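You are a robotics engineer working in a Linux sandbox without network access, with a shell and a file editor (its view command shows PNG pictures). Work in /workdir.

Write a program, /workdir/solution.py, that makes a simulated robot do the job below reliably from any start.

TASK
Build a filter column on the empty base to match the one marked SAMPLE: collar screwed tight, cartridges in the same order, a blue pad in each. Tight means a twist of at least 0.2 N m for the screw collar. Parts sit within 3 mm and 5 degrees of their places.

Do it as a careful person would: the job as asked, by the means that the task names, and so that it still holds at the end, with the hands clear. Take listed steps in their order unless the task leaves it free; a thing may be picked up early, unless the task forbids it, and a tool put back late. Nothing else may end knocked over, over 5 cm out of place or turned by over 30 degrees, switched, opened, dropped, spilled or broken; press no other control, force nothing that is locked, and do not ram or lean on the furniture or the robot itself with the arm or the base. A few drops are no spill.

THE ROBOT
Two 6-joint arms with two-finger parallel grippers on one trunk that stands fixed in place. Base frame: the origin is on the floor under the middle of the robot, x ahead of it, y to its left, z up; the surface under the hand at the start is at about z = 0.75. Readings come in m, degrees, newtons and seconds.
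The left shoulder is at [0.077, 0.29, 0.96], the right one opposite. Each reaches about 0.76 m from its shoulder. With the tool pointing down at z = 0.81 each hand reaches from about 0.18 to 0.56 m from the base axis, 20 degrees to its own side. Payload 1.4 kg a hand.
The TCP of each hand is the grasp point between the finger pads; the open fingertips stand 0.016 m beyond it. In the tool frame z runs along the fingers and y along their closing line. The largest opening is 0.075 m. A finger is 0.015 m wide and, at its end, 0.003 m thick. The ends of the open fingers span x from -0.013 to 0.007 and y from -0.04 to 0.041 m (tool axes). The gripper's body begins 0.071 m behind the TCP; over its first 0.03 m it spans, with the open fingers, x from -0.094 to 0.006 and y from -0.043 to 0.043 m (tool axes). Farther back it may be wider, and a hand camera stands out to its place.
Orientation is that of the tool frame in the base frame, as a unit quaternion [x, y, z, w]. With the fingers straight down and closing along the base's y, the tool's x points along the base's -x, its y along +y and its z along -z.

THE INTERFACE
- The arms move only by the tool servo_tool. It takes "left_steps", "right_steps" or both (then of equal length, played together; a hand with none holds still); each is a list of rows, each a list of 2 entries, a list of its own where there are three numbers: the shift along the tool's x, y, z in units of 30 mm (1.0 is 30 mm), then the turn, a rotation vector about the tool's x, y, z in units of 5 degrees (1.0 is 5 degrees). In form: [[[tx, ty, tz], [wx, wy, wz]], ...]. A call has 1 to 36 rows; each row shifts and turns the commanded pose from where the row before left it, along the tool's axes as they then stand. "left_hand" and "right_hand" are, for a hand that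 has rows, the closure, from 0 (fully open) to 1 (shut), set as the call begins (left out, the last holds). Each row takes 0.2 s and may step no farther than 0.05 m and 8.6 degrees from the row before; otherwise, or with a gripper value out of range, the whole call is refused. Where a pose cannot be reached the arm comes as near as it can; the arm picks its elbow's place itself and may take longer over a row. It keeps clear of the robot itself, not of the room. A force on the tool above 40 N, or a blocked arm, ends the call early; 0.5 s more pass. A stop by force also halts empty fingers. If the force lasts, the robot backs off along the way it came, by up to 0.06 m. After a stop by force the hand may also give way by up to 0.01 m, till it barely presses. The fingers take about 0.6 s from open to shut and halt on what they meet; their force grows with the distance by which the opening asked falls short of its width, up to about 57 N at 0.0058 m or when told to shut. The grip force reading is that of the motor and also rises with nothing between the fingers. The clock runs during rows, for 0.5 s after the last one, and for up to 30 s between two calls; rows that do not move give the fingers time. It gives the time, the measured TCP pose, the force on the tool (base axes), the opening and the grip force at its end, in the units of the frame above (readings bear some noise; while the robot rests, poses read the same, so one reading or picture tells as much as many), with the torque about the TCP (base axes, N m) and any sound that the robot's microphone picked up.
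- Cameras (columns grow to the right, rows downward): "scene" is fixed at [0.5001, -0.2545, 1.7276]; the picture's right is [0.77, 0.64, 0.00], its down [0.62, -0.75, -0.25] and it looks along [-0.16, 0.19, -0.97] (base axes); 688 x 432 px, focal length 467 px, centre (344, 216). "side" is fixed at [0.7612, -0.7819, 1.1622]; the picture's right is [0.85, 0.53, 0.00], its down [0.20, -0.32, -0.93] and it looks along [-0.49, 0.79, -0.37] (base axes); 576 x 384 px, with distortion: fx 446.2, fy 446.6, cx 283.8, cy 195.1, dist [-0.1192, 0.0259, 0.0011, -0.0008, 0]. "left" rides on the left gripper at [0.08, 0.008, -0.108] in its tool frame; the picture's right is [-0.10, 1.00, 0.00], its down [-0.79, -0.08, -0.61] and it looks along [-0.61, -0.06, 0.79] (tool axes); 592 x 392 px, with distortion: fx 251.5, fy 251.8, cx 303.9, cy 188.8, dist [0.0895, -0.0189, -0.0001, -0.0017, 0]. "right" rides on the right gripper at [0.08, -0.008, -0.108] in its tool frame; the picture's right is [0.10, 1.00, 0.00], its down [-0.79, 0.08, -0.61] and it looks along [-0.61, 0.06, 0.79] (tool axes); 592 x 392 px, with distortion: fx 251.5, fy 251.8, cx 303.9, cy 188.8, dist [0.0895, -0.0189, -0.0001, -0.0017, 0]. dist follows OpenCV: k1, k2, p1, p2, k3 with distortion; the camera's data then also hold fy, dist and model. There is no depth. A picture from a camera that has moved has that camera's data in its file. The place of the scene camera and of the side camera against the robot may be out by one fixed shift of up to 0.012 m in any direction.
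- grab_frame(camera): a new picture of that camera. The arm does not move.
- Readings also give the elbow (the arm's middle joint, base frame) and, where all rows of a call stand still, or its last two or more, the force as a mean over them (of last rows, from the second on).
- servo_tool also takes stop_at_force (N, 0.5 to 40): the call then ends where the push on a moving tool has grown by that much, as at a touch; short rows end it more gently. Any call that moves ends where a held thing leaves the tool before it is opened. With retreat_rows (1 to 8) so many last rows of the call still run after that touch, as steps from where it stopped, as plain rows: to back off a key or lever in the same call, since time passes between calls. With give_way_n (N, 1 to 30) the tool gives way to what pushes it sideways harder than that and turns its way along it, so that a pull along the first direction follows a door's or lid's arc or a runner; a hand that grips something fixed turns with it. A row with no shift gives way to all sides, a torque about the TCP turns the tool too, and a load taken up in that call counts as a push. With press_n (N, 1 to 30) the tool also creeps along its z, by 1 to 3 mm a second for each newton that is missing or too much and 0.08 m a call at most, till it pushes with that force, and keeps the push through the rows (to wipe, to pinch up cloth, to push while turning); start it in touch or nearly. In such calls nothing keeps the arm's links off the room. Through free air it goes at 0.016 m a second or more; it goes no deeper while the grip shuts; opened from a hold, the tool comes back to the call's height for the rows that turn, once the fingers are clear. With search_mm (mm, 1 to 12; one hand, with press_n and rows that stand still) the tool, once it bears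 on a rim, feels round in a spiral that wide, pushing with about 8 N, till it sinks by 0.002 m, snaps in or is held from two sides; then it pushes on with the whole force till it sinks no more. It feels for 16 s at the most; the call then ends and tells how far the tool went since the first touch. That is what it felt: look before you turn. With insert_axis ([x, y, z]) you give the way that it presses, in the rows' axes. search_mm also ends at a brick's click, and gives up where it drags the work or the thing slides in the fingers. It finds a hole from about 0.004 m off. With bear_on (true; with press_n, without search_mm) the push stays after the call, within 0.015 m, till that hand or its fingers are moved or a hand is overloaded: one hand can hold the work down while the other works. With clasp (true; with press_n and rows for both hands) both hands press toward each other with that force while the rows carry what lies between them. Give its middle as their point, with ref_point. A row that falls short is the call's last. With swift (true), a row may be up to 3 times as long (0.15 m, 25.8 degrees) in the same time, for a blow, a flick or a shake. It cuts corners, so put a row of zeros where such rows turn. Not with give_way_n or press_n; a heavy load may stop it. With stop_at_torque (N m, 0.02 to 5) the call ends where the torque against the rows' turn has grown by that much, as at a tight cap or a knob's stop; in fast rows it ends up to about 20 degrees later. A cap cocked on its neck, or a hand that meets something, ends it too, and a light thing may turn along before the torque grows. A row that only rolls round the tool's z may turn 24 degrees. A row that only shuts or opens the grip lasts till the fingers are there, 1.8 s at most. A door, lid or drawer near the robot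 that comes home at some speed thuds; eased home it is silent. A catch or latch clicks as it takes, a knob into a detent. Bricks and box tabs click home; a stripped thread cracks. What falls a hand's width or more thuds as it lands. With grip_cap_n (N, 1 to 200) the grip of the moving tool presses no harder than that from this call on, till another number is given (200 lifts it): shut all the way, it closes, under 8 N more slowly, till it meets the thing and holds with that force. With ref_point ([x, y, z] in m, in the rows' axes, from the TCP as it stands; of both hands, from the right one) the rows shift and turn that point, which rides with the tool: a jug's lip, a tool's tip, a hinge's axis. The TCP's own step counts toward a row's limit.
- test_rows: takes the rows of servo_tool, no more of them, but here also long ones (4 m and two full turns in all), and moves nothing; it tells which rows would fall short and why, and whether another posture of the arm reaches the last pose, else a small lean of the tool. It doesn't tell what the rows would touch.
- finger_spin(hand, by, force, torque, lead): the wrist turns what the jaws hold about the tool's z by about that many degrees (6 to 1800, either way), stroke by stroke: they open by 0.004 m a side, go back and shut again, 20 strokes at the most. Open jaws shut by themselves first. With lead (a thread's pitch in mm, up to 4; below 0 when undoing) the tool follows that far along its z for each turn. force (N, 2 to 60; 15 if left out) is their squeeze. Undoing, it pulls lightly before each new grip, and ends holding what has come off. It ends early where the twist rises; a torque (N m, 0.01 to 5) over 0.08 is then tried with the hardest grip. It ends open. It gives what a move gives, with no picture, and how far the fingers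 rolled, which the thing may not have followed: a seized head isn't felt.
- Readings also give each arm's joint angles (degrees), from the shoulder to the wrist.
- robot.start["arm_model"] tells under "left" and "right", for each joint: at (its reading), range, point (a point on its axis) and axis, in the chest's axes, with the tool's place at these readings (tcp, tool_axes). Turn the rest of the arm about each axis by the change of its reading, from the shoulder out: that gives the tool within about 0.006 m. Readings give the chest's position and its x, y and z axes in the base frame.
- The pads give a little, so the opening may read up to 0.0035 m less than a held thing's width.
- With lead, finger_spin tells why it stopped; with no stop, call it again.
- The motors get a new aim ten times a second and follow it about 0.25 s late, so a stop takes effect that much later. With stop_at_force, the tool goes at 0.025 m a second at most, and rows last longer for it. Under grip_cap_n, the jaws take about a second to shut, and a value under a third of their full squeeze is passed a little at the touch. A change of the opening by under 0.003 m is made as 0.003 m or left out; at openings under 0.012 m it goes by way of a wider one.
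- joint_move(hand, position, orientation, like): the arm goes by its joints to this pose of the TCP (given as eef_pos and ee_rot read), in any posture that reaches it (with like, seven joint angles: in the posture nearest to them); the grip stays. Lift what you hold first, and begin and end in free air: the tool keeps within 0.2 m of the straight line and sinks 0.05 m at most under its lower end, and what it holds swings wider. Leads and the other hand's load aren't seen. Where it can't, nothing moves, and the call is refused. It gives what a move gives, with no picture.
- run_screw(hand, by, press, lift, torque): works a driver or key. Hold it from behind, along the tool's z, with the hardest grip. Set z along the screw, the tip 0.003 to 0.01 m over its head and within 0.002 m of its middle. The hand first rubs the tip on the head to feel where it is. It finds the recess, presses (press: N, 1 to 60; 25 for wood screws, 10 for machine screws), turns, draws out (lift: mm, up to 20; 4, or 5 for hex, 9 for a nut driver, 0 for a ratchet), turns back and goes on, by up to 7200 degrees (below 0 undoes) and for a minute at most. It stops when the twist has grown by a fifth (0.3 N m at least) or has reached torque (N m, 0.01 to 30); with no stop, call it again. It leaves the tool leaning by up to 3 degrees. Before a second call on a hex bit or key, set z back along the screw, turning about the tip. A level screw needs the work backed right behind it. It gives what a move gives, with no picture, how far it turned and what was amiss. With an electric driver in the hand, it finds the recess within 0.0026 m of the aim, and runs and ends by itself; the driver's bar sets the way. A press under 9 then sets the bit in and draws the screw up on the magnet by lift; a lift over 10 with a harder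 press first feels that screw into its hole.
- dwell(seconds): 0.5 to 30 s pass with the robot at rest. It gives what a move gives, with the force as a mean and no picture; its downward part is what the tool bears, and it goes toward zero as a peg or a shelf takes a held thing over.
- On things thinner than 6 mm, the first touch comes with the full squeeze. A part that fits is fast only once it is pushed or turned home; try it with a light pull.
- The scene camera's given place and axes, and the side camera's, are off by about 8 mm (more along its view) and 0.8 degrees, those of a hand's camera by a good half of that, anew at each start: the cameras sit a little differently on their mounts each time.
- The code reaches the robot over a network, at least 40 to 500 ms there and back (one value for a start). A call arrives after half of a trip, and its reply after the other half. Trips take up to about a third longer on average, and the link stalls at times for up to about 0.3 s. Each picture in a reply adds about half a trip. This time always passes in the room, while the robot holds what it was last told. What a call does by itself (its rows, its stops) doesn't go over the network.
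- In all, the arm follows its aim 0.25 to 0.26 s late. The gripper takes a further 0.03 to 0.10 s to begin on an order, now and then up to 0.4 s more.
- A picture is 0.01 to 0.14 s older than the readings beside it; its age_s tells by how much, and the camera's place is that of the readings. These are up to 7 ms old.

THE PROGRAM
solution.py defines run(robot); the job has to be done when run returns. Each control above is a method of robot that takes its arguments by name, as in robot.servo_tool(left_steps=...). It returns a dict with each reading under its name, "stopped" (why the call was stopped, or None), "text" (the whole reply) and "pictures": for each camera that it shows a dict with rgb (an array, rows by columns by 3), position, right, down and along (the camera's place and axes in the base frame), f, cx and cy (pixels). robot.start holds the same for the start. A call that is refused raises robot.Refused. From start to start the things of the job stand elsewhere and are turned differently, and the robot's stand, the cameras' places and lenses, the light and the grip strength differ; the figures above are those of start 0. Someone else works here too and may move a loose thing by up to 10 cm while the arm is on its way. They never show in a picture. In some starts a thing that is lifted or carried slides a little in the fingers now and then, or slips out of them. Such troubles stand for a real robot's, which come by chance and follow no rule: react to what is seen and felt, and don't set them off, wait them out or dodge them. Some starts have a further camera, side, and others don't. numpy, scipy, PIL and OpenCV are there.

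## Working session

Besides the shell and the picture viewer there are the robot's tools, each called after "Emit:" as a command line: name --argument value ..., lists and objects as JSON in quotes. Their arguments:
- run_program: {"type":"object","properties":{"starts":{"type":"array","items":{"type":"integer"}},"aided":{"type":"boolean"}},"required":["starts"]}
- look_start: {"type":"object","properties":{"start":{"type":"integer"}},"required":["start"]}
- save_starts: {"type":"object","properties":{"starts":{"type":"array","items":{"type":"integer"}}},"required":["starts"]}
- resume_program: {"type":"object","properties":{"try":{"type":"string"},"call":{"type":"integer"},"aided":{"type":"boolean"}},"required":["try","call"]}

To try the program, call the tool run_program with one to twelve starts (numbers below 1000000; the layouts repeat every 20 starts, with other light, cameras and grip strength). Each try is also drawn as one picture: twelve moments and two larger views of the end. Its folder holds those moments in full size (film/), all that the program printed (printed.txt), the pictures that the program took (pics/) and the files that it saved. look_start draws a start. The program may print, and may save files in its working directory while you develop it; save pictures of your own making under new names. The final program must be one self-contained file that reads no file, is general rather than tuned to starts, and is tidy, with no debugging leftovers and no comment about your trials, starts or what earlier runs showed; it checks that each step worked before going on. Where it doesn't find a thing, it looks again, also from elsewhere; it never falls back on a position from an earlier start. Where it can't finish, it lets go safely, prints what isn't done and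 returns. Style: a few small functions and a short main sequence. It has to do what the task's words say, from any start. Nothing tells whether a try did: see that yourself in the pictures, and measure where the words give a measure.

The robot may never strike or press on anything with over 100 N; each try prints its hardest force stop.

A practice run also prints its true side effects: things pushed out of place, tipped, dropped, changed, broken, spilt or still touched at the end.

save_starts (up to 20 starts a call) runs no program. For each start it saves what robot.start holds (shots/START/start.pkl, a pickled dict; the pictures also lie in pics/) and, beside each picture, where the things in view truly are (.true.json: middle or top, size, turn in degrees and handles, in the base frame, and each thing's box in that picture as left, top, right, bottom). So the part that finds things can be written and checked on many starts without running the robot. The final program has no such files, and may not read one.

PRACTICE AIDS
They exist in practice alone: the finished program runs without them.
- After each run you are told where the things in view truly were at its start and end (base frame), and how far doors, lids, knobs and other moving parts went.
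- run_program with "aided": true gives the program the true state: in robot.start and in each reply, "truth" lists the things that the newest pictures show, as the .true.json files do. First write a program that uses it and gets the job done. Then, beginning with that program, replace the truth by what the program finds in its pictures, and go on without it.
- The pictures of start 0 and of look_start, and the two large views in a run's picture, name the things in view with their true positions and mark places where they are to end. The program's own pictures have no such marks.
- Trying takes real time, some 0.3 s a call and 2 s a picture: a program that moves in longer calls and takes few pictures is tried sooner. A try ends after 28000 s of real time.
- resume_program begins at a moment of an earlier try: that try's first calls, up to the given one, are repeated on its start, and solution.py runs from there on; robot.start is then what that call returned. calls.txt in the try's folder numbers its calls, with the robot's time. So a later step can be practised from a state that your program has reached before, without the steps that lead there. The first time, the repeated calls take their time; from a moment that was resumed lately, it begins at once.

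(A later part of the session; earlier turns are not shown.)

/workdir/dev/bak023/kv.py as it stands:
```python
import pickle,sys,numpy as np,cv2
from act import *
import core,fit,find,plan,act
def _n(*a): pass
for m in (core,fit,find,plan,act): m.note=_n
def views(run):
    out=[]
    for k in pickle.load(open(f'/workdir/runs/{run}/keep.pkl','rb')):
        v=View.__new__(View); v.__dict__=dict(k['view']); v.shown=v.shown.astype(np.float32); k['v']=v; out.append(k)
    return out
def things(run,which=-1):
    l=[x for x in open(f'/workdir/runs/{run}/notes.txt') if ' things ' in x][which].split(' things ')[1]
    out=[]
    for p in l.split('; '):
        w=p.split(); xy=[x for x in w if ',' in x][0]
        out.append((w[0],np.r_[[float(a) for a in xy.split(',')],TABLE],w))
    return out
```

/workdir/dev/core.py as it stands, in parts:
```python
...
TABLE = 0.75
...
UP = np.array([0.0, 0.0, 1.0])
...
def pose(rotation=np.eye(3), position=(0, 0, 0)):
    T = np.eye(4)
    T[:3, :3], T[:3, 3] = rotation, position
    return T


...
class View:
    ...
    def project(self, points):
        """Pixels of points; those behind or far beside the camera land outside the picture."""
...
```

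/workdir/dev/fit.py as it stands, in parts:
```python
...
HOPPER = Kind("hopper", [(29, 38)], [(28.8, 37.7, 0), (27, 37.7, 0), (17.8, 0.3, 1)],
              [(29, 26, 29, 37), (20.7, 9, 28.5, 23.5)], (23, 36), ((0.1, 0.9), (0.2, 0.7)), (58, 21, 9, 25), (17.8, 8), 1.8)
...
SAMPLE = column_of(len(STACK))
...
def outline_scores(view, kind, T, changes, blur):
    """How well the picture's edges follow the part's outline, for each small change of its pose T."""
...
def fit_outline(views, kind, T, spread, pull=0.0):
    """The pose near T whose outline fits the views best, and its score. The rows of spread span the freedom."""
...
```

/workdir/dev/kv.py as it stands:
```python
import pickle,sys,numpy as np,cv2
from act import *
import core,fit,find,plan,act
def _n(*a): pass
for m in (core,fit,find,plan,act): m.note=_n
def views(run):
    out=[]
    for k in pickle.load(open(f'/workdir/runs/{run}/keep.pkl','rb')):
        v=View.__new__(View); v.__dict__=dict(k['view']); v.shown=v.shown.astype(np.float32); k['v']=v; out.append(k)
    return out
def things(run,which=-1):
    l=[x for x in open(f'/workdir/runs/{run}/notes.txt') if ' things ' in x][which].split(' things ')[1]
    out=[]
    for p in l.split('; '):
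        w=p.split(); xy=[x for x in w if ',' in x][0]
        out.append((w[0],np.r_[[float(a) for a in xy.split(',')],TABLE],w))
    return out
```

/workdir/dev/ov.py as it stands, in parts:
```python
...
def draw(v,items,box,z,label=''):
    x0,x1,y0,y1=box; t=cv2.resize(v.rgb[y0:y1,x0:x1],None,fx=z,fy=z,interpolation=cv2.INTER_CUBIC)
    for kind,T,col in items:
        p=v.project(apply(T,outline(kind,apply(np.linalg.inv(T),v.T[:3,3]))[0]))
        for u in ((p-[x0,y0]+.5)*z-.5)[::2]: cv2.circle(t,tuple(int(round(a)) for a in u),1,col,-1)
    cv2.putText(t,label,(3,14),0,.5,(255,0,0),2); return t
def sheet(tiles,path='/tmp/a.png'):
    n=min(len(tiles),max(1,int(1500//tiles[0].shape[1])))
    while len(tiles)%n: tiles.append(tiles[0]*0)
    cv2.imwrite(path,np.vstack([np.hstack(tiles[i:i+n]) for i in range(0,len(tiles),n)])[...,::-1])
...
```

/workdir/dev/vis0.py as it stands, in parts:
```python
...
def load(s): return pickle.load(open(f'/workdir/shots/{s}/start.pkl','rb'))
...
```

```bash
cd /workdir/dev; cat plan.py; sed -n '/^class Arm/,$p' core.py
```

```text
from find import *

# ---------------------------------------------------------------- keeping clear

OPEN = 0.075
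PARK = np.radians([-50, -10, 125, 45, 90, 0])
YAWS, PITCHES = np.arange(-170, 171, 10), np.arange(15, 56, 5)
# Points on the hand camera's line of sight to the fingertips, in the tool frame.
SIGHT = np.linspace([0.02, 0, -0.005, 0], [0.065, 0, -0.08, 0], 5)


def hand_shape(opening):
    """Balls (x, y, z, radius) that cover the fingers, the gripper's body and its camera, in the tool frame."""
    finger = [(7, 3, 16), (-5, 3, 16), (8, 7, 0), (-18, 7, 0), (8, 12, -20), (-37, 12, -20), (8, 22, -42),
              (-30, 22, -42), (-62, 22, -42), (8, 38, -62), (-45, 38, -62), (-100, 38, -60)]
    balls = [(x, side * (500 * opening + y), z, 0) for x, thickness, z in finger for y in (0, thickness) for side in (-1, 1)]
    balls += [(x, y, -82, 22) for x in (-14, -76) for y in (-24, 24)] + [(-44, 0, -125, 50), (-44, 0, -175, 48)]
    balls += [(45, 0, -122, 8)] + [(88, y, -120, 16) for y in (-20, 20)]
    return np.array(balls) / 1000


def shape_of(arm):
    """Balls that cover the hand and what it holds."""
    if arm.held is None:
        return hand_shape(arm.gap)
    points = np.vstack([circle(arm.held.kind.radius, z, 8) for z in (0, arm.held.kind.height)])
    return np.vstack([hand_shape(arm.gap), np.c_[apply(arm.hold, points), np.zeros(16)]])


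def clearance(arm, q, balls, things, dip=0.0):
    """For each joint vector, the least distance of the balls and the forearm from the things, the table, the
    robot's stand and the space high over the table's far side. The fingers may come nearer to the table by dip."""
    T, _, joints = arm.forward(q)
    share = np.linspace(0, 1, 6)[:, None]
    forearm = joints[..., 2:3, :] * share + joints[..., 3:4, :] * (1 - share)
    x, y, z = np.moveaxis(apply(arm.foot(), np.concatenate([apply(T, balls[:, :3]), forearm, joints[..., 4:5, :]], -2)), -1, 0)
    radii = np.r_[balls[:, 3], [0.042] * 7]
    distance = np.minimum(np.maximum(x - 0.17, z - 0.925), np.maximum(z - TABLE + dip * (radii == 0), 0.25 - x))
    distance = np.minimum(distance, np.maximum(0.62 - x, 1.22 - z))
    for thing in things:
        radial = np.hypot(x - thing.position[0], y - thing.position[1])
        for radius, top in thing.kind.solids:
            beside, above = radial - radius, z - thing.position[2] - top
            distance = np.minimum(distance, np.where((beside > 0) & (above > 0), np.hypot(beside, above), np.maximum(beside, above)))
    return (distance - radii).min(-1)


def route(arm, goal, things):
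    """A smooth path in joint space to goal that keeps clear of the things and keeps a held part about upright."""
    start, balls, random = arm.q, shape_of(arm), np.random.default_rng(0)
    ends = clearance(arm, np.array([start, goal]), balls, things)
    t = np.linspace(0, 1, 201)[:, None]
    blend = np.hstack([(1 - t) ** 3, 3 * t * (1 - t) ** 2, 3 * t * t * (1 - t), t ** 3])
    for margin, count in ((0.05, 80), (0.03, 300), (0.015, 600)):
        bends = random.normal(size=(count, 2, 6)) * np.linspace(0, 0.8, count)[:, None, None] * [1, 1, 1, 0.3, 0.3, 0.3]
        bends[..., 3] -= bends[..., 1] + bends[..., 2]
        bends[::2, 1] = bends[::2, 0]
        for bend in bends:
            handles = np.linspace(start, goal, 4)
            handles[1:3] = np.clip(handles[1:3] + bend, arm.limits[0] + 0.03, arm.limits[1] - 0.03)
            curve = blend @ handles
            T = arm.forward(curve[::5])[0]
            if arm.held and (T @ arm.hold)[:, 2, 2].min() < 0.88:
                continue
            gone = [np.linalg.norm(T[:, :3, 3] - T[end, :3, 3], axis=1) for end in (0, -1)]
            needed = np.minimum(margin, np.minimum(ends[0] + 8 * margin * gone[0], ends[1] + 8 * margin * gone[1]) - 0.003)
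            if (clearance(arm, curve[::5], balls, things) > needed).all():
                return arm.paced(curve)
    raise Trouble(f"the {arm.name} arm has no clear way")


# ---------------------------------------------------------------- choosing how to stand the hand

def hold_of(kind, pitch):
    """The pose in the tool frame of an upright part that is gripped at this pitch."""
    axes, lean = tool_axes(0, pitch).T, np.radians(pitch)
    height = kind.tips + kind.overlap * np.cos(lean) + 0.005 * np.sin(lean)
    return pose(axes, [0.002, 0, 0.016 - kind.overlap] - height * axes[:, 2])


def pitch_of(hold):
    return np.degrees(np.arctan2(-hold[0, 2], -hold[2, 2]))


def tool_at(hold, position, yaw):
    """The tool's pose that stands the held part upright at position, with the hand heading toward yaw."""
    return pose(turn(np.radians([0, 0, yaw])), position) @ np.linalg.inv(hold)


def opening_for(kind):
    return min(OPEN, kind.width + 0.025)


def stance_costs(arm, holds, position, opening, things, rises=(0,)):
    """For each hold and yaw, how awkward it is to have the part at position and at the rises above; inf if impossible."""
    T = np.array([[tool_at(hold, position, yaw) for yaw in YAWS] for hold in holds])
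    cost, q = np.zeros(T.shape[:2]), None
    for rise in rises:
        q, reached = arm.joints_for(pose(position=rise * UP) @ T, q)
        _, _, elbow, nod, swing, roll = np.moveaxis(np.degrees(q), -1, 0)
        spare = np.min([0.65 * (elbow - 34), 86 - np.abs(nod), 72 - np.abs(swing - 90), 112 - np.abs(roll), 165 - elbow], 0)
        room = clearance(arm, q, hand_shape(opening), things, dip=0.03)
        awkward = np.maximum(1 - spare / 15, 0) ** 2 * 4 + np.maximum(1 - room / 0.022, 0) ** 2 * 8
        awkward += ((swing - 90) / 60) ** 2 + (roll / 90) ** 2
        cost = np.maximum(cost, np.where(reached & (spare > 0) & (room > 0.003), awkward, np.inf))
    q = arm.joints_for(pose(position=0.015 * UP) @ T, q)[0]
    return cost + 4 * np.clip(1 - clearance(arm, q, SIGHT, things, dip=0.03) / 0.015, 0, 1)


def best_carry(arms, kind, source, target, things):
    """The cost, the arm, the hold and the yaw for taking a part from source to target."""
    holds, choices = [hold_of(kind, pitch) for pitch in PITCHES], []
    others = [thing for thing in things if np.linalg.norm(thing.position - source) > 0.001]
    around_target = [thing for thing in others if np.linalg.norm((thing.position - target)[:2]) > 0.001]
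    for rank, arm in enumerate(arms):
        taking = stance_costs(arm, holds, source, opening_for(kind), others, (0, 0.05))
        setting = stance_costs(arm, holds, target, opening_for(kind), around_target, (0, 0.04))
        cost = taking + (1.5 * setting.min(1) + (PITCHES / 35) ** 2)[:, None] + rank
        i, j = np.unravel_index(cost.argmin(), cost.shape)
        choices.append((cost[i, j], arm, holds[i], YAWS[j]))
    return min(choices, key=lambda choice: choice[0])


def vantage(arm, point, things, yaw=None, pitch=15, distances=(0.21, 0.27), rise=20):
    """A pose of the tool from which the hand's camera sees point beyond the fingers, rise degrees off the picture's middle."""
    sight = np.array([0, -np.sin(np.radians(rise)), np.cos(np.radians(rise))])
    holds = [pose(tool_axes(0, lean).T, apply(arm.lens, distance * sight)) for distance in distances for lean in PITCHES]
    cost = stance_costs(arm, holds, point, OPEN, things) + 0.5 * np.repeat(np.arange(len(distances)), len(PITCHES))[:, None]
    cost += np.tile(np.abs(PITCHES - pitch) / 8, len(distances))[:, None] + (0 if yaw is None else np.abs(YAWS - yaw) / 25)
    i, j = np.unravel_index(cost.argmin(), cost.shape)
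    if np.isinf(cost[i, j]):
        raise Trouble(f"the {arm.name} hand has no place to look from")
    return tool_at(holds[i], point, YAWS[j])
class Arm:
    """One arm. Joint vectors q are true angles; `aim` and `reading` are angles as the motors count them."""

    JOINTS = [0, 1, 3, 4, 5, 6]
    STIFFNESS = np.array([80, 80, 80, 10, 10, 10])
    DEAD = np.radians([1.1, 0.8, 0.75])

    def __init__(self, robot, name, calibration):
        self.robot, self.name, self.calibration = robot, name, calibration
        start, model = robot.start, robot.start["arm_model"][name]
        chest = pose(Rotation.from_matrix(np.array(start["chest axes"]).T).as_matrix(), start["chest position"])
        self.axes = np.array(model["axis"])[self.JOINTS] @ chest[:3, :3].T
        self.axes /= np.linalg.norm(self.axes, axis=1, keepdims=True)
        self.points = apply(chest, np.array(model["point"])[self.JOINTS])
        self.home = np.radians(model["at"])[self.JOINTS]
        self.limits = np.radians(model["range"])[self.JOINTS].T
        self.tool = chest @ pose(Rotation.from_matrix(np.array(model["tool_axes"]).T).as_matrix(), model["tcp"])
        self.reading = self.aim = self.home
        self.strain, self.rest = np.zeros(6), np.eye(4)
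        self.held = self.hold = None
        self.middles = []
        self.take(start)
        self.mount = np.linalg.inv(self.tool) @ View(start["pictures"][name]).given
        self.mounts = [self.mount]

    # kinematics

    def forward(self, q):
        """The tool's pose, its Jacobian and a point on each joint's axis."""
        T, axes, points = np.broadcast_to(np.eye(4), q.shape[:-1] + (4, 4)), [], []
        for i, (axis, point) in enumerate(zip(self.axes, self.points)):
            axes.append(T[..., :3, :3] @ axis)
            points.append(T[..., :3, :3] @ point + T[..., :3, 3])
            twist, angle = np.zeros((4, 4)), (q[..., i] - self.home[i])[..., None, None]
            twist[:3, :3], twist[:3, 3] = cross_matrix(axis), np.cross(point, axis)
            T = T @ (np.eye(4) + np.sin(angle) * twist + (1 - np.cos(angle)) * twist @ twist)
        T, axes, points = T @ self.tool, np.stack(axes, -2), np.stack(points, -2)
        jacobian = np.concatenate([np.cross(axes, T[..., None, :3, 3] - points), axes], -1)
        return T, np.swapaxes(jacobian, -1, -2), points

    def inverse(self, T, q):
        """Joint angles for the poses T, and whether they reach them."""
        q, weight = np.broadcast_to(q, T.shape[:-2] + (6,)), np.array([1, 1, 1, 0.2, 0.2, 0.2])
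        for _ in range(20):
            reached, jacobian, _ = self.forward(q)
            error, jacobian = offset(T, reached) * weight, jacobian * weight[:, None]
            if np.abs(error).max() < 1e-6:
                break
            across = np.swapaxes(jacobian, -1, -2)
            step = np.linalg.solve(across @ jacobian + 1e-5 * np.eye(6), across @ error[..., None])[..., 0]
            q = np.clip(q + step / np.maximum(1, np.abs(step).max(-1, keepdims=True) / 0.4), *self.limits)
        return q, np.abs(error).max(-1) < 2e-4

    # the calibrated model

    @property
    def errors(self):
        return self.calibration.x[self.calibration.slot[self.name]].reshape(5, 6)

    def foot(self):
        return self.rest @ nudged(pose(position=self.points[0]), self.errors[1]) @ pose(position=-self.points[0])

    def weight_torque(self, q):
        T, jacobian, p = self.forward(q)
        masses = ((1.4, (p[..., 1, :] + p[..., 2, :]) / 2, 2), (1.0, (p[..., 2, :] + p[..., 3, :]) / 2, 3),
                  (0.7, p[..., 4, :], 4), (0.9, (T @ [-0.044, 0, -0.11, 1])[..., :3], 6))
        axes = np.swapaxes(jacobian[..., 3:, :], -1, -2)
        return sum((np.cross(at[..., None, :] - p, -9.81 * kg * UP) * axes).sum(-1) * (np.arange(6) < carriers)
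                   for kg, at, carriers in masses)

    def friction(self, q):
        """How far each joint's aim has to lead it before it moves."""
        return np.radians([0.35, 0.55, 1.25, 1.05, 0.72, 0.72] + np.abs(self.weight_torque(q)) * [0, 0.095, 0, 0, 0, 0])

    def bend(self, q, drive):
        """True angles less read ones; drive is the way each joint was last pushed."""
        return self.errors[0] + self.errors[2] * self.weight_torque(q) + self.errors[3] * drive

    @property
    def drive(self):
        return np.tanh(2 * (self.aim - self.reading) / self.friction(self.reading))

    @property
    def q(self):
        return self.reading + self.bend(self.reading, self.drive)

    def pose_at(self, q):
        return self.foot() @ self.forward(q)[0]

    def joints_for(self, T, q=None):
        if q is None:
            wrist = (T @ [-0.044, 0, -0.22, 1])[..., :3] - self.points[0]
            q = np.zeros(T.shape[:-2] + (6,)) + np.radians([0, -10, 80, 50, 90, 0])
            q[..., 0] = np.arctan2(wrist[..., 1], wrist[..., 0]) * np.sign(self.axes[0, 2])
        return self.inverse(np.linalg.inv(self.foot()) @ T, q)

    @property
    def T(self):
        return self.pose_at(self.q)

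    @property
    def middle(self):
        """Where along the closing line the camera sees the things that the fingers have centred."""
        return np.median(self.middles) if self.middles else 0.0

    @property
    def lens(self):
        """The camera's true pose in the tool frame."""
        return nudged(self.mount, self.errors[4])

    def camera_pose(self, view):
        """The expected pose of the camera that took the view, and its derivatives by this arm's errors."""
        reading = self.inverse(view.given @ np.linalg.inv(self.mount), self.reading)[0]
        tool, jacobian, _ = self.forward(reading + self.bend(reading, self.drive))
        T = self.foot() @ tool @ self.lens

        def lever(origin):
            return np.block([[np.eye(3), cross_matrix(origin - T[:3, 3])], [np.zeros((3, 3)), np.eye(3)]])

        joints = lever((self.foot() @ tool)[:3, 3]) @ np.kron(np.eye(2), self.foot()[:3, :3]) @ jacobian
        return T, np.hstack([joints, lever(self.points[0]), joints * self.weight_torque(reading), joints * self.drive,
                             np.kron(np.eye(2), (self.foot() @ tool)[:3, :3])])

    # the controls

    def take(self, reply):
        self.reply = reply
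        T = pose(Rotation.from_quat(reply[self.name + "_ee_rot"]).as_matrix(), reply[self.name + "_eef_pos"])
        angles = np.radians(reply[self.name + "_joint angles"])[self.JOINTS]
        reached, slope, _ = self.forward(angles)
        weight = np.array([20, 20, 20, 1, 1, 1])
        self.reading = angles + np.linalg.solve(slope.T * weight @ slope + np.eye(6), slope.T * weight @ offset(T, reached))
        self.gap = reply[self.name + "_finger_gap"]

    def rows(self, aims):
        T = self.forward(np.vstack([self.aim, aims]))[0]
        steps = np.linalg.inv(T[:-1]) @ T[1:]
        return np.stack([steps[:, :3, 3] / 0.03, np.degrees(turn_of(steps[:, :3, :3])) / 5], 1).tolist()

    def strides(self, path):
        """The steps of a path in units of a brisk row."""
        T = self.forward(path)[0]
        steps = offset(T[1:], T[:-1])
        return np.max([np.linalg.norm(steps[:, :3], axis=1) / 0.035, np.linalg.norm(steps[:, 3:], axis=1) / 0.1,
                       np.abs(np.diff(path, axis=0)).max(1) / 0.1], 0)

    def send(self, aims, opening=None, **options):
        """Plays motor aims as rows; returns why it stopped early, if it did."""
        if opening is not None:
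            options[self.name + "_hand"] = float(np.clip(1 - opening / 0.075, 0, 1))
        ends = np.vstack([self.aim, aims])
        counts = np.ceil(self.strides(ends) / 1.25 + 1e-9).astype(int)
        aims = np.vstack([np.linspace(a, b, count + 1)[1:] for a, b, count in zip(ends, ends[1:], counts)])
        for first in range(0, len(aims), 36):
            part = aims[first:first + 36]
            try:
                self.take(self.robot.servo_tool(**{self.name + "_steps": self.rows(part)}, **options))
            except self.robot.Refused as refusal:
                return str(refusal)
            self.aim = part[-1]
            if self.reply["stopped"]:
                self.aim, self.strain = self.reading, np.zeros(6)
                return self.reply["stopped"]
        return None

    def insist(self, aims, opening=None, **options):
        stopped = self.send(aims, opening, **options)
        if stopped:
            raise Trouble(f"the {self.name} arm was stopped: {stopped}")

    def sync(self):
        """Sets the robot's aim to where the arm is. Rows alone let it drift from the aim that is kept here."""
        T, like = self.forward(self.reading)[0], np.insert(np.degrees(self.reading), 2, 0)
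        aim, turned = self.reading, Rotation.from_matrix(T[:3, :3]).as_quat()
        try:
            self.take(self.robot.joint_move(hand=self.name, position=T[:3, 3].tolist(), orientation=turned.tolist(), like=like.tolist()))
        except self.robot.Refused:
            note('  sync refused')  # dbg
            return
        note('  sync', np.degrees(self.reading - aim), self.reply['stopped']) if np.abs(self.reading - aim).max() > 0.005 else 0  # dbg
        self.aim, self.strain = aim, np.zeros(6)

    def aims_for(self, path, share=0.9):
        """Motor aims for a path of true angles: each joint is led by as much as its friction holds it back."""
        path, anchor, leads = np.asarray(path), self.q, []
        friction = self.friction(path)
        lead = np.clip(self.aim - self.strain - self.reading, -0.7 * friction[0], 0.7 * friction[0])
        for q, band in zip(path, friction):
            moved = np.abs(q - anchor) > np.radians(0.04)
            lead, anchor = np.where(moved, np.sign(q - anchor) * share * band, lead), np.where(moved, q, anchor)
            leads.append(lead)
        return path - self.bend(path, np.tanh(2 * np.array(leads) / friction)) + leads

    def paced(self, curve):
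        """Rows along a finely sampled curve of joint vectors."""
        gone = np.r_[0, np.cumsum(self.strides(curve))]
        return np.stack([np.interp(gone[-1] * eased(int(1.5 * gone[-1]) + 3), gone, joint) for joint in curve.T], 1)

    def sweep(self, goal):
        """A path that is straight in joint space."""
        return self.paced(np.linspace(self.q, goal, 20))

    def through(self, poses):
        """The path that takes the tool through these poses."""
        path, reached = self.joints_for(np.array(poses), self.q)
        if not reached.all():
            raise Trouble(f"the {self.name} arm cannot reach there")
        return path

    def line(self, T, step=0.006):
        """A path that takes the tool straight to T."""
        here = self.T
        change = offset(T, here)
        count = int(max(np.linalg.norm(change[:3]) / step, np.linalg.norm(change[3:]) / (4 * step))) + 3
        return self.through([nudged(here, change * share) for share in eased(count)])

    def follow(self, path, opening=None):
        self.insist(self.aims_for(path), opening)

    def jacobian_at(self, point, q):
        """How a point of the tool and the tool's turn follow the joints."""
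        T, jacobian, _ = self.forward(q)
        lever = cross_matrix(T[..., :3, :3] @ point)
        return np.concatenate([jacobian[..., :3, :] - lever @ jacobian[..., 3:, :], jacobian[..., 3:, :]], -2)

    def wrist_step(self, T, point):
        """The wrist's share of the way that takes a point of the tool to where it is at T; the shoulder does the rest."""
        error = np.r_[apply(T, point) - apply(self.T, point), offset(T, self.T)[3:]]
        slope = self.jacobian_at(point, self.q)[:, [1, 3, 4, 5]]
        weight, cost = 1 / np.array([0.0002] * 3 + [0.03] * 3), 1 / np.radians([90, 3, 2, 1])
        step = np.linalg.solve(slope.T * weight ** 2 @ slope + np.diag(cost ** 2), slope.T * weight ** 2 @ error)
        return step[1:], np.linalg.norm(error[:2] - slope[:2, 0] * error[2] / slope[2, 0])

    def kick(self, step, boost):
        """Turns the wrist joints by a small step. A brief overshoot of the aim does that without their sticking and jumping."""
        size = np.abs(step)
        kick = np.sign(step) * np.minimum(self.DEAD + boost + np.minimum(2 * size, size + 0.02), 0.07) * (size > 0.001)
        rest, band = self.reading.copy(), 0.7 * self.friction(self.reading)[1]
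        rest[1] += np.clip(self.aim[1] - rest[1], -band, band)
        self.insist([rest + np.r_[0, 0, 0, kick], rest + np.r_[0, 0, 0, step]])

    def lift(self, height, point):
        """Raises or lowers the shoulder's aim by that much at the point, and lets the other joints rest."""
        step = height / self.jacobian_at(point, self.q)[2, 1]
        way, aim = np.sign(step), self.reading.copy()
        aim[1] += step + way * max(way * (self.aim[1] - aim[1]), 0.75 * self.friction(aim)[1])
        self.insist(np.linspace(self.aim, aim, 3 + int(abs(height) / 0.004))[1:])

    def descend(self, T, point, depth=0.0, slack=0.0005, touch=0.002):
        """Takes a point of the tool down to where it is at T, and on by depth, or till it bears on something.

        Above the height touch the wrist keeps it within slack of its way. Returns how high over its place it ends.
        """
        def height(q=None):
            return (apply(self.pose_at(self.q if q is None else q), point) - apply(T, point))[2]

        if height() < 0.005 and self.wrist_step(T, point)[1] > 2 * slack:
            self.lift(0.008 - height(), point)
        kicks, boost, free, gliding, heights = 0, np.zeros(3), self.q, self.friction(self.reading)[1], []
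        for _ in range(60):
            before, (step, miss) = self.q, self.wrist_step(T, point)
            if height() > touch and miss > slack * (1 + kicks / 10):
                self.kick(step, boost)
                boost = np.where((np.abs(step) > 0.002) & ((self.q - before)[3:] * step < 0.3 * step ** 2), boost + 0.004, 0.5 * boost)
                kicks, free = kicks + 1, self.q
                continue
            given_way = height() - height(np.r_[free[0], before[1], free[2:]])
            straining = self.aim[1] - self.reading[1] - gliding
            note('   d', round(height() * 1000, 1), round(miss * 1000, 1), round(given_way * 1000, 1), np.degrees(self.aim - self.reading)[1].round(2), kicks)  # dbg
            bearing = max(given_way / 0.002, straining / np.radians(1.1))
            heights.append(height())
            stalled = len(heights) > 6 and heights[-7] - heights[-1] < 0.001
            if height() < 0.0007 - depth or bearing > (1 if height() < 0.003 else 1.8) or stalled:
                break
            self.lift(-np.clip(0.6 * (height() + depth), 0.0015, 0.0025 if height() < 0.008 else 0.004), point)
            if self.q[1] - before[1] > 0.003:
                gliding = self.aim[1] - self.reading[1]
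            free = self.q if height() > 0.003 else free
        return height()

    def press(self, path, point, force, share=0.8):
        """Follows a path while a point of the tool comes to bear down with force, or as much of it as the wrist stands."""
        aims = self.aims_for(path, share)
        give = -self.jacobian_at(point, np.asarray(path))[:, 2] / self.STIFFNESS
        strain = give * min(force, np.radians(11) / np.abs(give).max())
        ramp = np.minimum(np.arange(1, len(aims) + 1) / 4, 1)[:, None]
        strain = ramp * strain + (1 - ramp) * self.strain
        self.strain = strain[-1]
        self.insist(aims + strain)

    def relax(self):
        self.strain = np.zeros(6)
        self.insist(np.linspace(self.aim, self.reading, 3 + int(np.abs(self.aim - self.reading).max() / 0.04))[1:])

    def grip(self, opening, squeeze=60):
        self.send([self.aim] * (6 if squeeze < 8 else 3), opening, grip_cap_n=squeeze)

    def look(self):
        view = View(self.robot.grab_frame(camera=self.name)["pictures"][self.name])
        self.mounts.append(np.linalg.inv(self.forward(self.reading)[0]) @ view.given)
        self.mount = nudged(self.mount, np.median(offset(np.array(self.mounts), self.mount), 0))
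        self.rest = np.eye(4)
        view.located = self.calibration.locate(self, view)
        self.rest = view.T @ np.linalg.inv(self.camera_pose(view)[0])
        view.tool = view.T @ np.linalg.inv(self.lens)
        return view
```

```bash
cd /workdir/runs; awk -F'[][]' '$2>=455 && $2<=580' 029_start65/notes.txt | grep -v band | cut -c1-140 | head -90; awk -F'[][]' '$2>=640 && $2<=760' 029_start65/notes.txt | grep -vE 'band|   d ' | cut -c1-140 | head -40
```

```text
[457]    d 17.0 0.6 0.0 -1.06 4
[459]    d 16.8 0.5 0.0 1.17 5
[461]    d 16.6 0.6 0.0 1.2 6
[463]    d 16.2 0.2 0.0 1.25 7
[464]    d 16.1 0.3 0.0 1.67 7
[466]    d 15.0 0.4 0.0 1.19 8
[468]    d 15.2 0.7 0.0 1.2 9
[474]    d 15.0 1.0 0.0 1.18 14
[475]    d 14.6 1.2 0.0 1.68 14
[476]    d 13.6 1.1 0.0 2.07 14
[480]    d 12.9 1.1 0.0 1.19 17
[482]    d 12.6 1.1 0.0 1.2 18
[484]    d 12.8 1.2 0.0 1.19 19
[485]    d 12.7 1.2 0.0 1.74 19
[486]    d 12.4 1.4 0.0 2.16 19
[490]    d 12.3 1.2 0.0 1.15 22
[492]    d 12.5 1.3 0.0 1.2 23
[492]  insert (0, 0) [ 3.18  2.05 12.54] depth 7.5 [-0.83 -0.26] [-3.6, -1.5, 1.9]
[493]   line [1.66 0.69 0.8 ]
[494]   hold cartridge 40.9 [11.44  0.96 30.75] 1.11 1.11 [-0.    0.    0.08] 0.0 
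[494]    refind True 0.8
[494]   top cartridge 1.64 [-0.11 -0.1   0.  ]
[501]    d 14.9 0.6 0.0 1.14 7
[503]    d 14.6 0.8 0.0 1.19 8
[504]    d 14.4 0.7 0.0 1.73 8
[506]    d 14.2 0.7 0.0 1.28 9
[507]    d 14.1 0.7 0.0 1.68 9
[509]    d 14.0 0.9 0.0 1.18 10
[510]    d 14.0 0.5 0.0 1.73 10
[510]  insert (-1.5, 0) [ 1.53  0.85 13.98] depth 7.5 [-0.21 -0.09] [-0.4, -0.6, 2.1]
[511]   line [-0.04  1.28  0.98]
[512]   look True 42 [ 1.02  0.03 -0.01]
[512]   hold cartridge 40.9 [11.42  0.96 30.68] 1.10 1.10 [-0.    0.    0.06] 0.0 
[512]    refind True 0.7
[512]   top cartridge 1.71 [ 0.02 -0.06  0.  ]
[516]    d 16.1 0.7 0.0 -1.08 4
[517]    d 15.9 0.1 0.0 1.61 4
[518]    d 14.8 0.1 0.0 1.96 4
[519]    d 13.8 0.6 0.0 2.3 4
[520]    d 11.9 0.6 0.0 2.49 4
[524]    d 11.2 0.8 0.0 1.16 7
[527]    d 12.2 0.6 0.0 1.17 9
[529]    d 12.3 0.8 0.0 1.23 10
[530]    d 12.3 1.0 0.0 1.7 10
[531]    d 12.0 0.8 0.0 2.19 10
[533]    d 12.1 1.0 0.0 1.23 11
[533]  insert (1.5, 0) [ 3.79  2.97 12.09] depth 7.5 [-0.51 -0.22] [-5.1, -3.2, 2.1]
[534]   line [ 1.   -0.28  0.51]
[535]   hold cartridge 40.9 [11.4   0.96 30.62] 1.12 1.12 [ 0.    0.   -0.05] 0.0 
[535]    refind True 0.6
[535]   top cartridge 1.62 [0.1  0.09 0.  ]
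[537]    d 15.8 0.1 0.0 -1.06 2
[539]    d 15.9 0.2 0.0 1.18 3
[541]    d 15.7 0.4 0.0 1.2 4
[542]    d 15.4 0.7 0.0 1.69 4
[544]    d 14.7 0.1 0.0 1.19 5
[545]    d 14.7 0.5 0.0 1.75 5
[547]    d 14.5 0.5 0.0 1.15 6
[549]    d 14.7 0.2 0.0 1.21 7
[550]    d 15.0 0.3 0.0 1.66 7
[550]  insert (0, 0) [ 2.71  1.79 15.01] depth 7.5 [-0.8   0.36] [-1.2, -1.2, 2.6]
[551]   line [-0.57 -0.34  1.53]
[552]   hold cartridge 40.9 [11.41  0.96 30.67] 1.05 1.05 [0.   0.   0.02] 0.0 
[552]    refind True 0.7
[552]   top cartridge 1.68 [-0.04  0.04  0.  ]
[555]    d 16.2 0.2 0.0 -1.1 3
[556]    d 16.2 0.4 0.0 1.64 3
[557]    d 14.9 0.3 0.0 1.95 3
[561]    d 13.9 0.7 0.0 1.16 6
[565]    d 14.0 0.9 0.0 1.13 9
[567]    d 13.9 0.9 0.0 1.2 10
[569]    d 14.0 0.9 0.0 1.21 11
[570]    d 14.5 0.9 0.0 1.73 11
[572]    d 14.0 0.3 0.0 1.23 12
[572]  insert (-3, 0) [-0.01  0.05 14.01] depth 7.5 [-0.12  0.86] [-10.7, -7.4, -2.2]
[573]   line [0.53 0.49 1.13]
[574]   hold cartridge 40.9 [11.41  0.96 30.65] 1.07 1.07 [-0.  0.  0.] -0.0 
[574]    refind True 0.7
[574]   top cartridge 1.68 [-0.14 -0.07  0.  ]
[576]    d 16.0 0.6 0.0 -1.07 2
[579]    d 16.3 0.6 0.0 1.17 4
[640]  insert (0, -1.5) [ 3.43  0.69 13.85] depth 7.5 [-0.6   0.76] [-1.4, -2.0, 2.0]
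[640] TROUBLE the cartridge does not go in
[643]  set down [0.37 0.08 0.75] 50
[645]   hold cartridge 40.9 [11.42  0.96 30.68] 1.11 1.11 [ 0. -0. -0.] 0.0 
[689] fetch cartridge black [0.37 0.08 0.75] right cost 0.3 yaw 50 pitch 20.0 False 1206.2
[693]  confirm cartridge black True [1.35] [-1.11  0.82  0.  ]
[695]    refind True 0.5
[695]  over 1.34 [-0.41 -0.43  0.  ] [-1.05 -2.28 -4.24]
[701]  at [-0.05 -1.79 -2.81] [-0.4   0.45  0.24]
[704]   hold cartridge 40.9 [ 9.65  0.96 29.04] 1.12 1.12 [ 0.14 -0.05 -0.03] -0.2 [0.85]
[705] TROUBLE INJECTED drop cartridge
[738] fetch cartridge black [0.37 0.07 0.75] right cost 0.3 yaw 50 pitch 20.0 False 1334.0
[742]  confirm cartridge black True [1.44] [-0.83  1.13  0.  ]
[744]    refind True 0.7
[744]  over 1.39 [-0.62 -0.76  0.  ] [-2.2  -2.28 -5.  ]
[753]  at [-0.57  0.17  0.3 ] [0.05 0.36 0.38]
[756]   hold cartridge 40.9 [11.64  0.9  31.46] 1.09 1.09 [-0.1  -0.05 -0.26] -0.0 [0.83]
[758]   hold cartridge 40.9 [11.82  0.85 31.67] 1.01 1.01 [-0.  0.  0.] 0.0 
[758]    refind True 0.8
[758]   top cartridge 1.66 [-0.07 -0.18  0.  ]
[759]   line [2.15 0.31 2.22]
[760]   hold cartridge 40.9 [11.82  0.85 31.67] 1.08 1.08 [0.  0.  0.2] 0.0 
[760]    refind True 0.6
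[760]   top cartridge 1.67 [0.1  0.01 0.  ]
```

```bash
cd /workdir/runs; awk -F'[][]' '$2>=760 && $2<=800' 029_start65/notes.txt | grep -vE 'band' | cut -c1-120 | head -24; awk -F'[][]' '$2>=400 && $2<=456' 029_start65/notes.txt | grep -E 'fetch|line|top' | cut -c1-140
cat > /tmp/q.py <<'E'
import pickle,numpy as np
np.set_printoptions(precision=2,suppress=True,linewidth=200)
L=pickle.load(open('/workdir/runs/029_start65/log.pkl','rb'))
for i in list(range(510,534)):
    n,k,r=L[i]
    if n!='servo_tool': print(i,n); continue
    h='right' if 'right_steps' in k else 'left'
    print(i,h[0],len(k[h+'_steps']),np.array(r[h+'_joint angles'])[[0,1,3,4,5,6]],np.array(r[h+'_eef_pos'])*1000,r[h+'_contact_force'])
E
python3 /tmp/q.py
```

```text
[760]   hold cartridge 40.9 [11.82  0.85 31.67] 1.08 1.08 [0.  0.  0.2] 0.0 
[760]    refind True 0.6
[760]   top cartridge 1.67 [0.1  0.01 0.  ]
[761]    d 16.0 0.3 0.0 -0.98 1
[763]    d 16.2 0.6 0.0 1.15 2
[765]    d 15.7 0.2 0.0 1.19 3
[766]    d 15.6 0.6 0.0 1.73 3
[768]    d 14.8 0.4 0.0 1.21 4
[770]    d 14.8 0.5 0.0 1.2 5
[772]    d 14.8 0.5 0.0 1.24 6
[777]    d 14.7 0.9 0.0 1.13 10
[784]    d 14.3 1.2 0.0 0.98 16
[787]    d 14.6 1.3 0.0 1.19 18
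[789]    d 13.6 0.3 0.0 1.17 19
[792]    d 7.6 0.7 0.0 0.94 21
[793]    d 7.3 1.4 0.0 1.57 21
[794]    d 3.9 1.5 0.0 1.59 21
[795]    d -1.1 2.3 -2.0 1.53 21
[796]    d -3.8 1.6 -1.4 1.44 21
[797]    d -5.7 1.3 -1.5 1.49 21
[798]    d -5.7 0.9 -1.4 1.66 21
[799]    d -6.9 0.9 -1.6 1.72 21
[799]  insert (0, 0) [-0.72 -1.53 -6.91] depth 7.5 [1.72 0.37] [-1.2, -0.1, 2.3]
[412]   top cartridge 1.00 [0.35 0.28 0.  ]
[435] fetch cartridge black [ 0.39 -0.15  0.75] right cost 0.3 yaw 20 pitch 20.0 False 861.5
[451]   top cartridge 1.55 [0.09 0.19 0.  ]
[452]   line [ 1.21 -0.68  2.51]
[453]   top cartridge 1.68 [0.04 0.23 0.  ]
510 r 3 [32.8 43.9 61.3 52.3 89.2  3.1] [483.5 -21.6 905. ] [-0.4, -0.6, 2.1]
511 r 3 [32.9 43.5 61.5 52.5 89.2  3.1] [482.  -21.7 907.3] [9.0, 5.4, 1.9]
512 grab_frame
513 r 2 [32.8 43.5 61.5 52.2 89.2  3.1] [483.3 -21.5 908. ] [2.8, 2.5, -1.4]
514 r 2 [32.8 43.4 61.5 51.7 89.1  3.1] [484.8 -19.8 908.5] [1.0, 0.1, -0.8]
515 r 2 [32.8 43.5 61.4 51.7 89.1  3.1] [485.1 -20.  908.8] [5.6, 3.3, 0.0]
516 r 2 [32.8 43.4 61.5 51.6 89.1  3.1] [485.4 -19.8 909. ] [4.1, 3.1, 0.2]
517 r 3 [32.9 43.5 61.6 51.5 89.2  3.1] [485.2 -19.8 907.3] [-4.7, -3.2, 0.7]
518 r 3 [32.9 43.7 61.6 51.4 89.2  3.1] [484.8 -19.8 906.2] [-5.8, -4.1, 0.7]
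519 r 3 [32.9 43.8 61.6 51.4 89.2  3.1] [485.1 -19.8 905.1] [-3.3, -3.1, 2.3]
520 r 3 [32.9 44.1 61.5 51.4 89.1  3.1] [485.  -19.7 903.2] [-5.2, -3.4, 3.7]
521 r 3 [32.8 44.4 61.3 51.4 89.1  3.1] [485.6 -19.6 902. ] [-9.8, -6.4, 2.2]
522 r 2 [32.8 44.4 61.1 51.7 89.   3.1] [485.2 -19.9 902.2] [-4.9, -2.7, 1.2]
523 r 2 [32.8 44.4 61.1 51.7 89.   3.1] [485.3 -19.9 902.4] [-5.5, -3.6, 0.7]
524 r 2 [32.8 44.4 61.1 51.7 88.9  3.1] [485.2 -19.6 902.6] [-3.5, -2.8, 1.8]
525 r 3 [32.9 44.4 61.  51.7 89.   3.1] [485.3 -19.2 902.8] [-1.8, -1.8, 4.1]
526 r 2 [32.9 44.4 61.1 51.7 89.1  3.1] [485.2 -19.3 903. ] [-4.3, -3.7, 1.2]
527 r 2 [32.9 44.4 60.9 51.9 89.2  3.1] [485.2 -19.6 903.6] [-5.9, -4.4, 0.4]
528 r 3 [32.9 44.4 60.8 51.9 89.2  3.1] [485.5 -19.1 903.7] [0.3, 0.5, 4.1]
529 r 2 [32.9 44.4 60.9 51.9 89.2  3.1] [485.3 -19.2 903.8] [-4.9, -3.7, 0.1]
530 r 3 [32.9 44.4 60.8 51.9 89.2  3.1] [485.4 -19.1 903.6] [-4.3, -3.4, 2.1]
531 r 3 [32.9 44.4 60.9 51.9 89.2  3.1] [485.1 -19.1 903.2] [-5.1, -3.6, 2.8]
532 r 3 [32.9 44.5 60.9 51.8 89.2  3.1] [485.3 -18.7 902.7] [-6.1, -4.4, 3.6]
533 r 2 [33.  44.4 60.8 52.  89.3  3.1] [485.3 -18.9 903.3] [-5.1, -3.2, 2.1]
```

```bash
cd /workdir/dev; cat > t_askew.py <<'E'
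from ov import *
np.set_printoptions(precision=1,suppress=True)
tiles=[]
for run,calls in (('029_start65',[1062,1064,1067,1071,1115]),('029_start72',[782,784,792,833,835,869,903])):
    K={k['call']:k for k in views(run)}
    for c in calls:
        k=K[c]; v=k['v']; S=pose(position=k['column']+0.204*UP+0.002*UP)
        out=[]
        for sp,pull in (([.003,.003,.002,.08,.08],.02),):
            fr=np.diag(sp+[0])[:5]
            T,s=fit_outline([v],HOPPER,S,fr,pull)
            T,s=fit_outline([v],HOPPER,T,fr/2,pull)
            print(run,c,'%.2f'%s,(T[:3,3]-S[:3,3])*1000,np.degrees(T[:2,2]))
        p=v.project(S[None,:3,3]+[0,0,.02])[0].astype(int); x0=int(np.clip(p[0]-100,0,392)); y0=int(np.clip(p[1]-100,0,192))
        tiles.append(draw(v,[(HOPPER,T,(255,0,0))],(x0,x0+200,y0,y0+200),1.8,str(c)))
sheet(tiles)
E
python3 t_askew.py
```

```text
029_start65 1062 2.28 [-1.5  4.4  1.6] [ 7.9 -9.5]
029_start65 1064 2.61 [1.2 5.5 0.9] [ 8.4 -9.2]
029_start65 1067 2.76 [1.3 4.4 1.4] [  9.7 -10.6]
029_start65 1071 2.56 [1.3 5.6 0.8] [ 8.2 -9.4]
029_start65 1115 2.23 [-0.7  4.7  0.2] [ 7.  -6.7]
029_start72 782 2.58 [1.8 4.4 2.1] [ -2.3 -14.7]
029_start72 784 2.62 [3.2 4.3 2.4] [ -1.  -15.3]
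029_start72 792 2.65 [2.9 4.1 2.4] [ -1.  -15.3]
029_start72 833 2.17 [2.9 4.6 1.2] [ -2.8 -11.9]
029_start72 835 2.31 [3.1 5.3 1.9] [ -2.3 -13.7]
029_start72 869 2.26 [2.8 5.2 2.2] [ -2.1 -13.6]
029_start72 903 2.30 [3.3 5.3 1.7] [ -2.3 -13.6]
```

View /tmp/a.png

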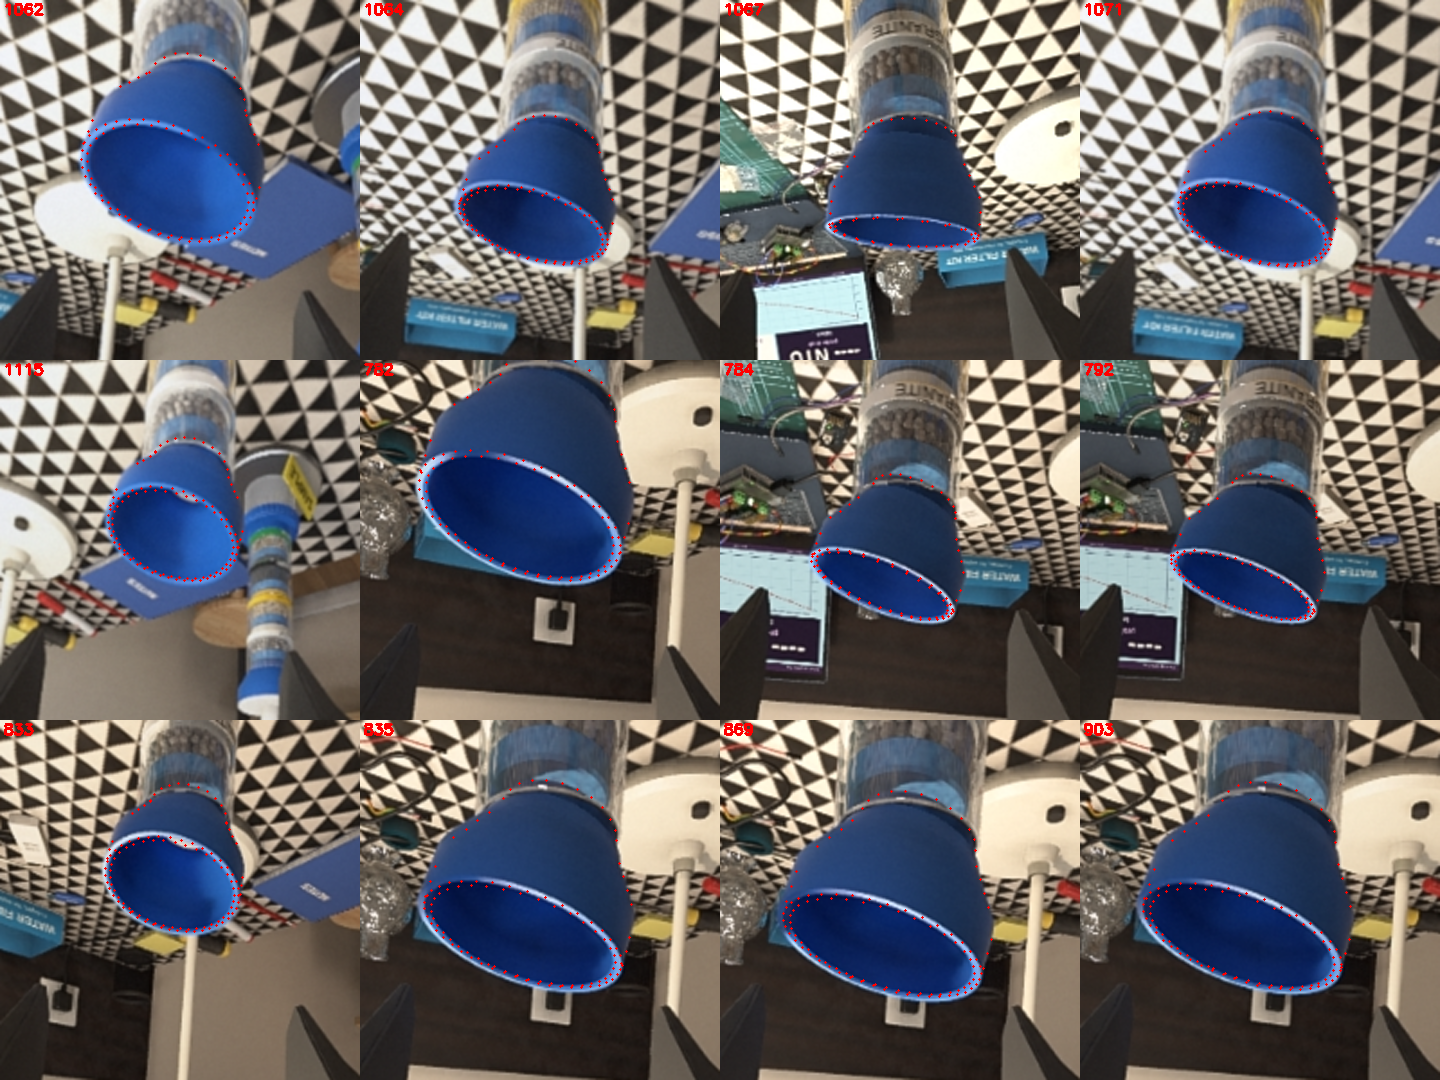

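```bash
cd /workdir/dev; grep -h 'track' ../runs/02[4-9]_start*/notes.txt | awk '{print}' | python3 -c "
import sys,re,numpy as np
for l in sys.stdin:
    m=re.findall(r'\[([^\]]*)\]',l)
    a,b=[np.array(x.split(),float) for x in m[1:3]]
    if np.isfinite(a).all() and np.hypot(*(a-b)[:2])>0.025: print(l.strip()[:110])
"; grep -c track ../runs/027_start*/notes.txt
cat > /tmp/q.py <<'E'
from ov import *
K=[k for k in views('029_start65') if 1116<=k['call']<=1127]
tiles=[]
for k in K:
    v=k['v']; 
    print(k['call'],k['hand'],v.located if k['hand'] else '',[round(float(outline_scores(v,SAMPLE,pose(position=[x,y,TABLE]),np.zeros((1,6)),1.6)[0]),2) for x,y in((.54,.205),(.67,.19))])
    if k['hand']: tiles.append(draw(v,[(SAMPLE,pose(position=[.54,.205,TABLE]),(0,255,0)),(SAMPLE,pose(position=[.67,.19,TABLE]),(255,0,0))],(0,592,0,392),0.83,str(k['call'])))
sheet(tiles)
E
cp /tmp/q.py q.py; python3 q.py
```

```text
[1127]  track True [0.54 0.2  0.75] [0.67 0.19 0.75] 0.2985302638633734 0.8444176131720804
[1127]  track True [0.67 0.19 0.75] [0.54 0.21 0.75] -0.0 1.1372007272603157
[1155]  track True [0.54 0.2  0.75] [0.67 0.19 0.75] 0.27566233821882036 0.824262541163816
[1155]  track True [0.67 0.19 0.75] [0.54 0.21 0.75] -0.0 1.1320055931642303
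../runs/027_start139/notes.txt:6
../runs/027_start57/notes.txt:6
../runs/027_start58/notes.txt:7
../runs/027_start65/notes.txt:6
../runs/027_start73/notes.txt:6
../runs/027_start87/notes.txt:6
1117 None  [1.27, -0.02]
1119 right True [0.29, 0.83]
1121 right True [0.13, 0.23]
1123 right True [0.51, -0.08]
1125 right True [0.14, -0.08]
1127 right True [0.94, -0.0]
```

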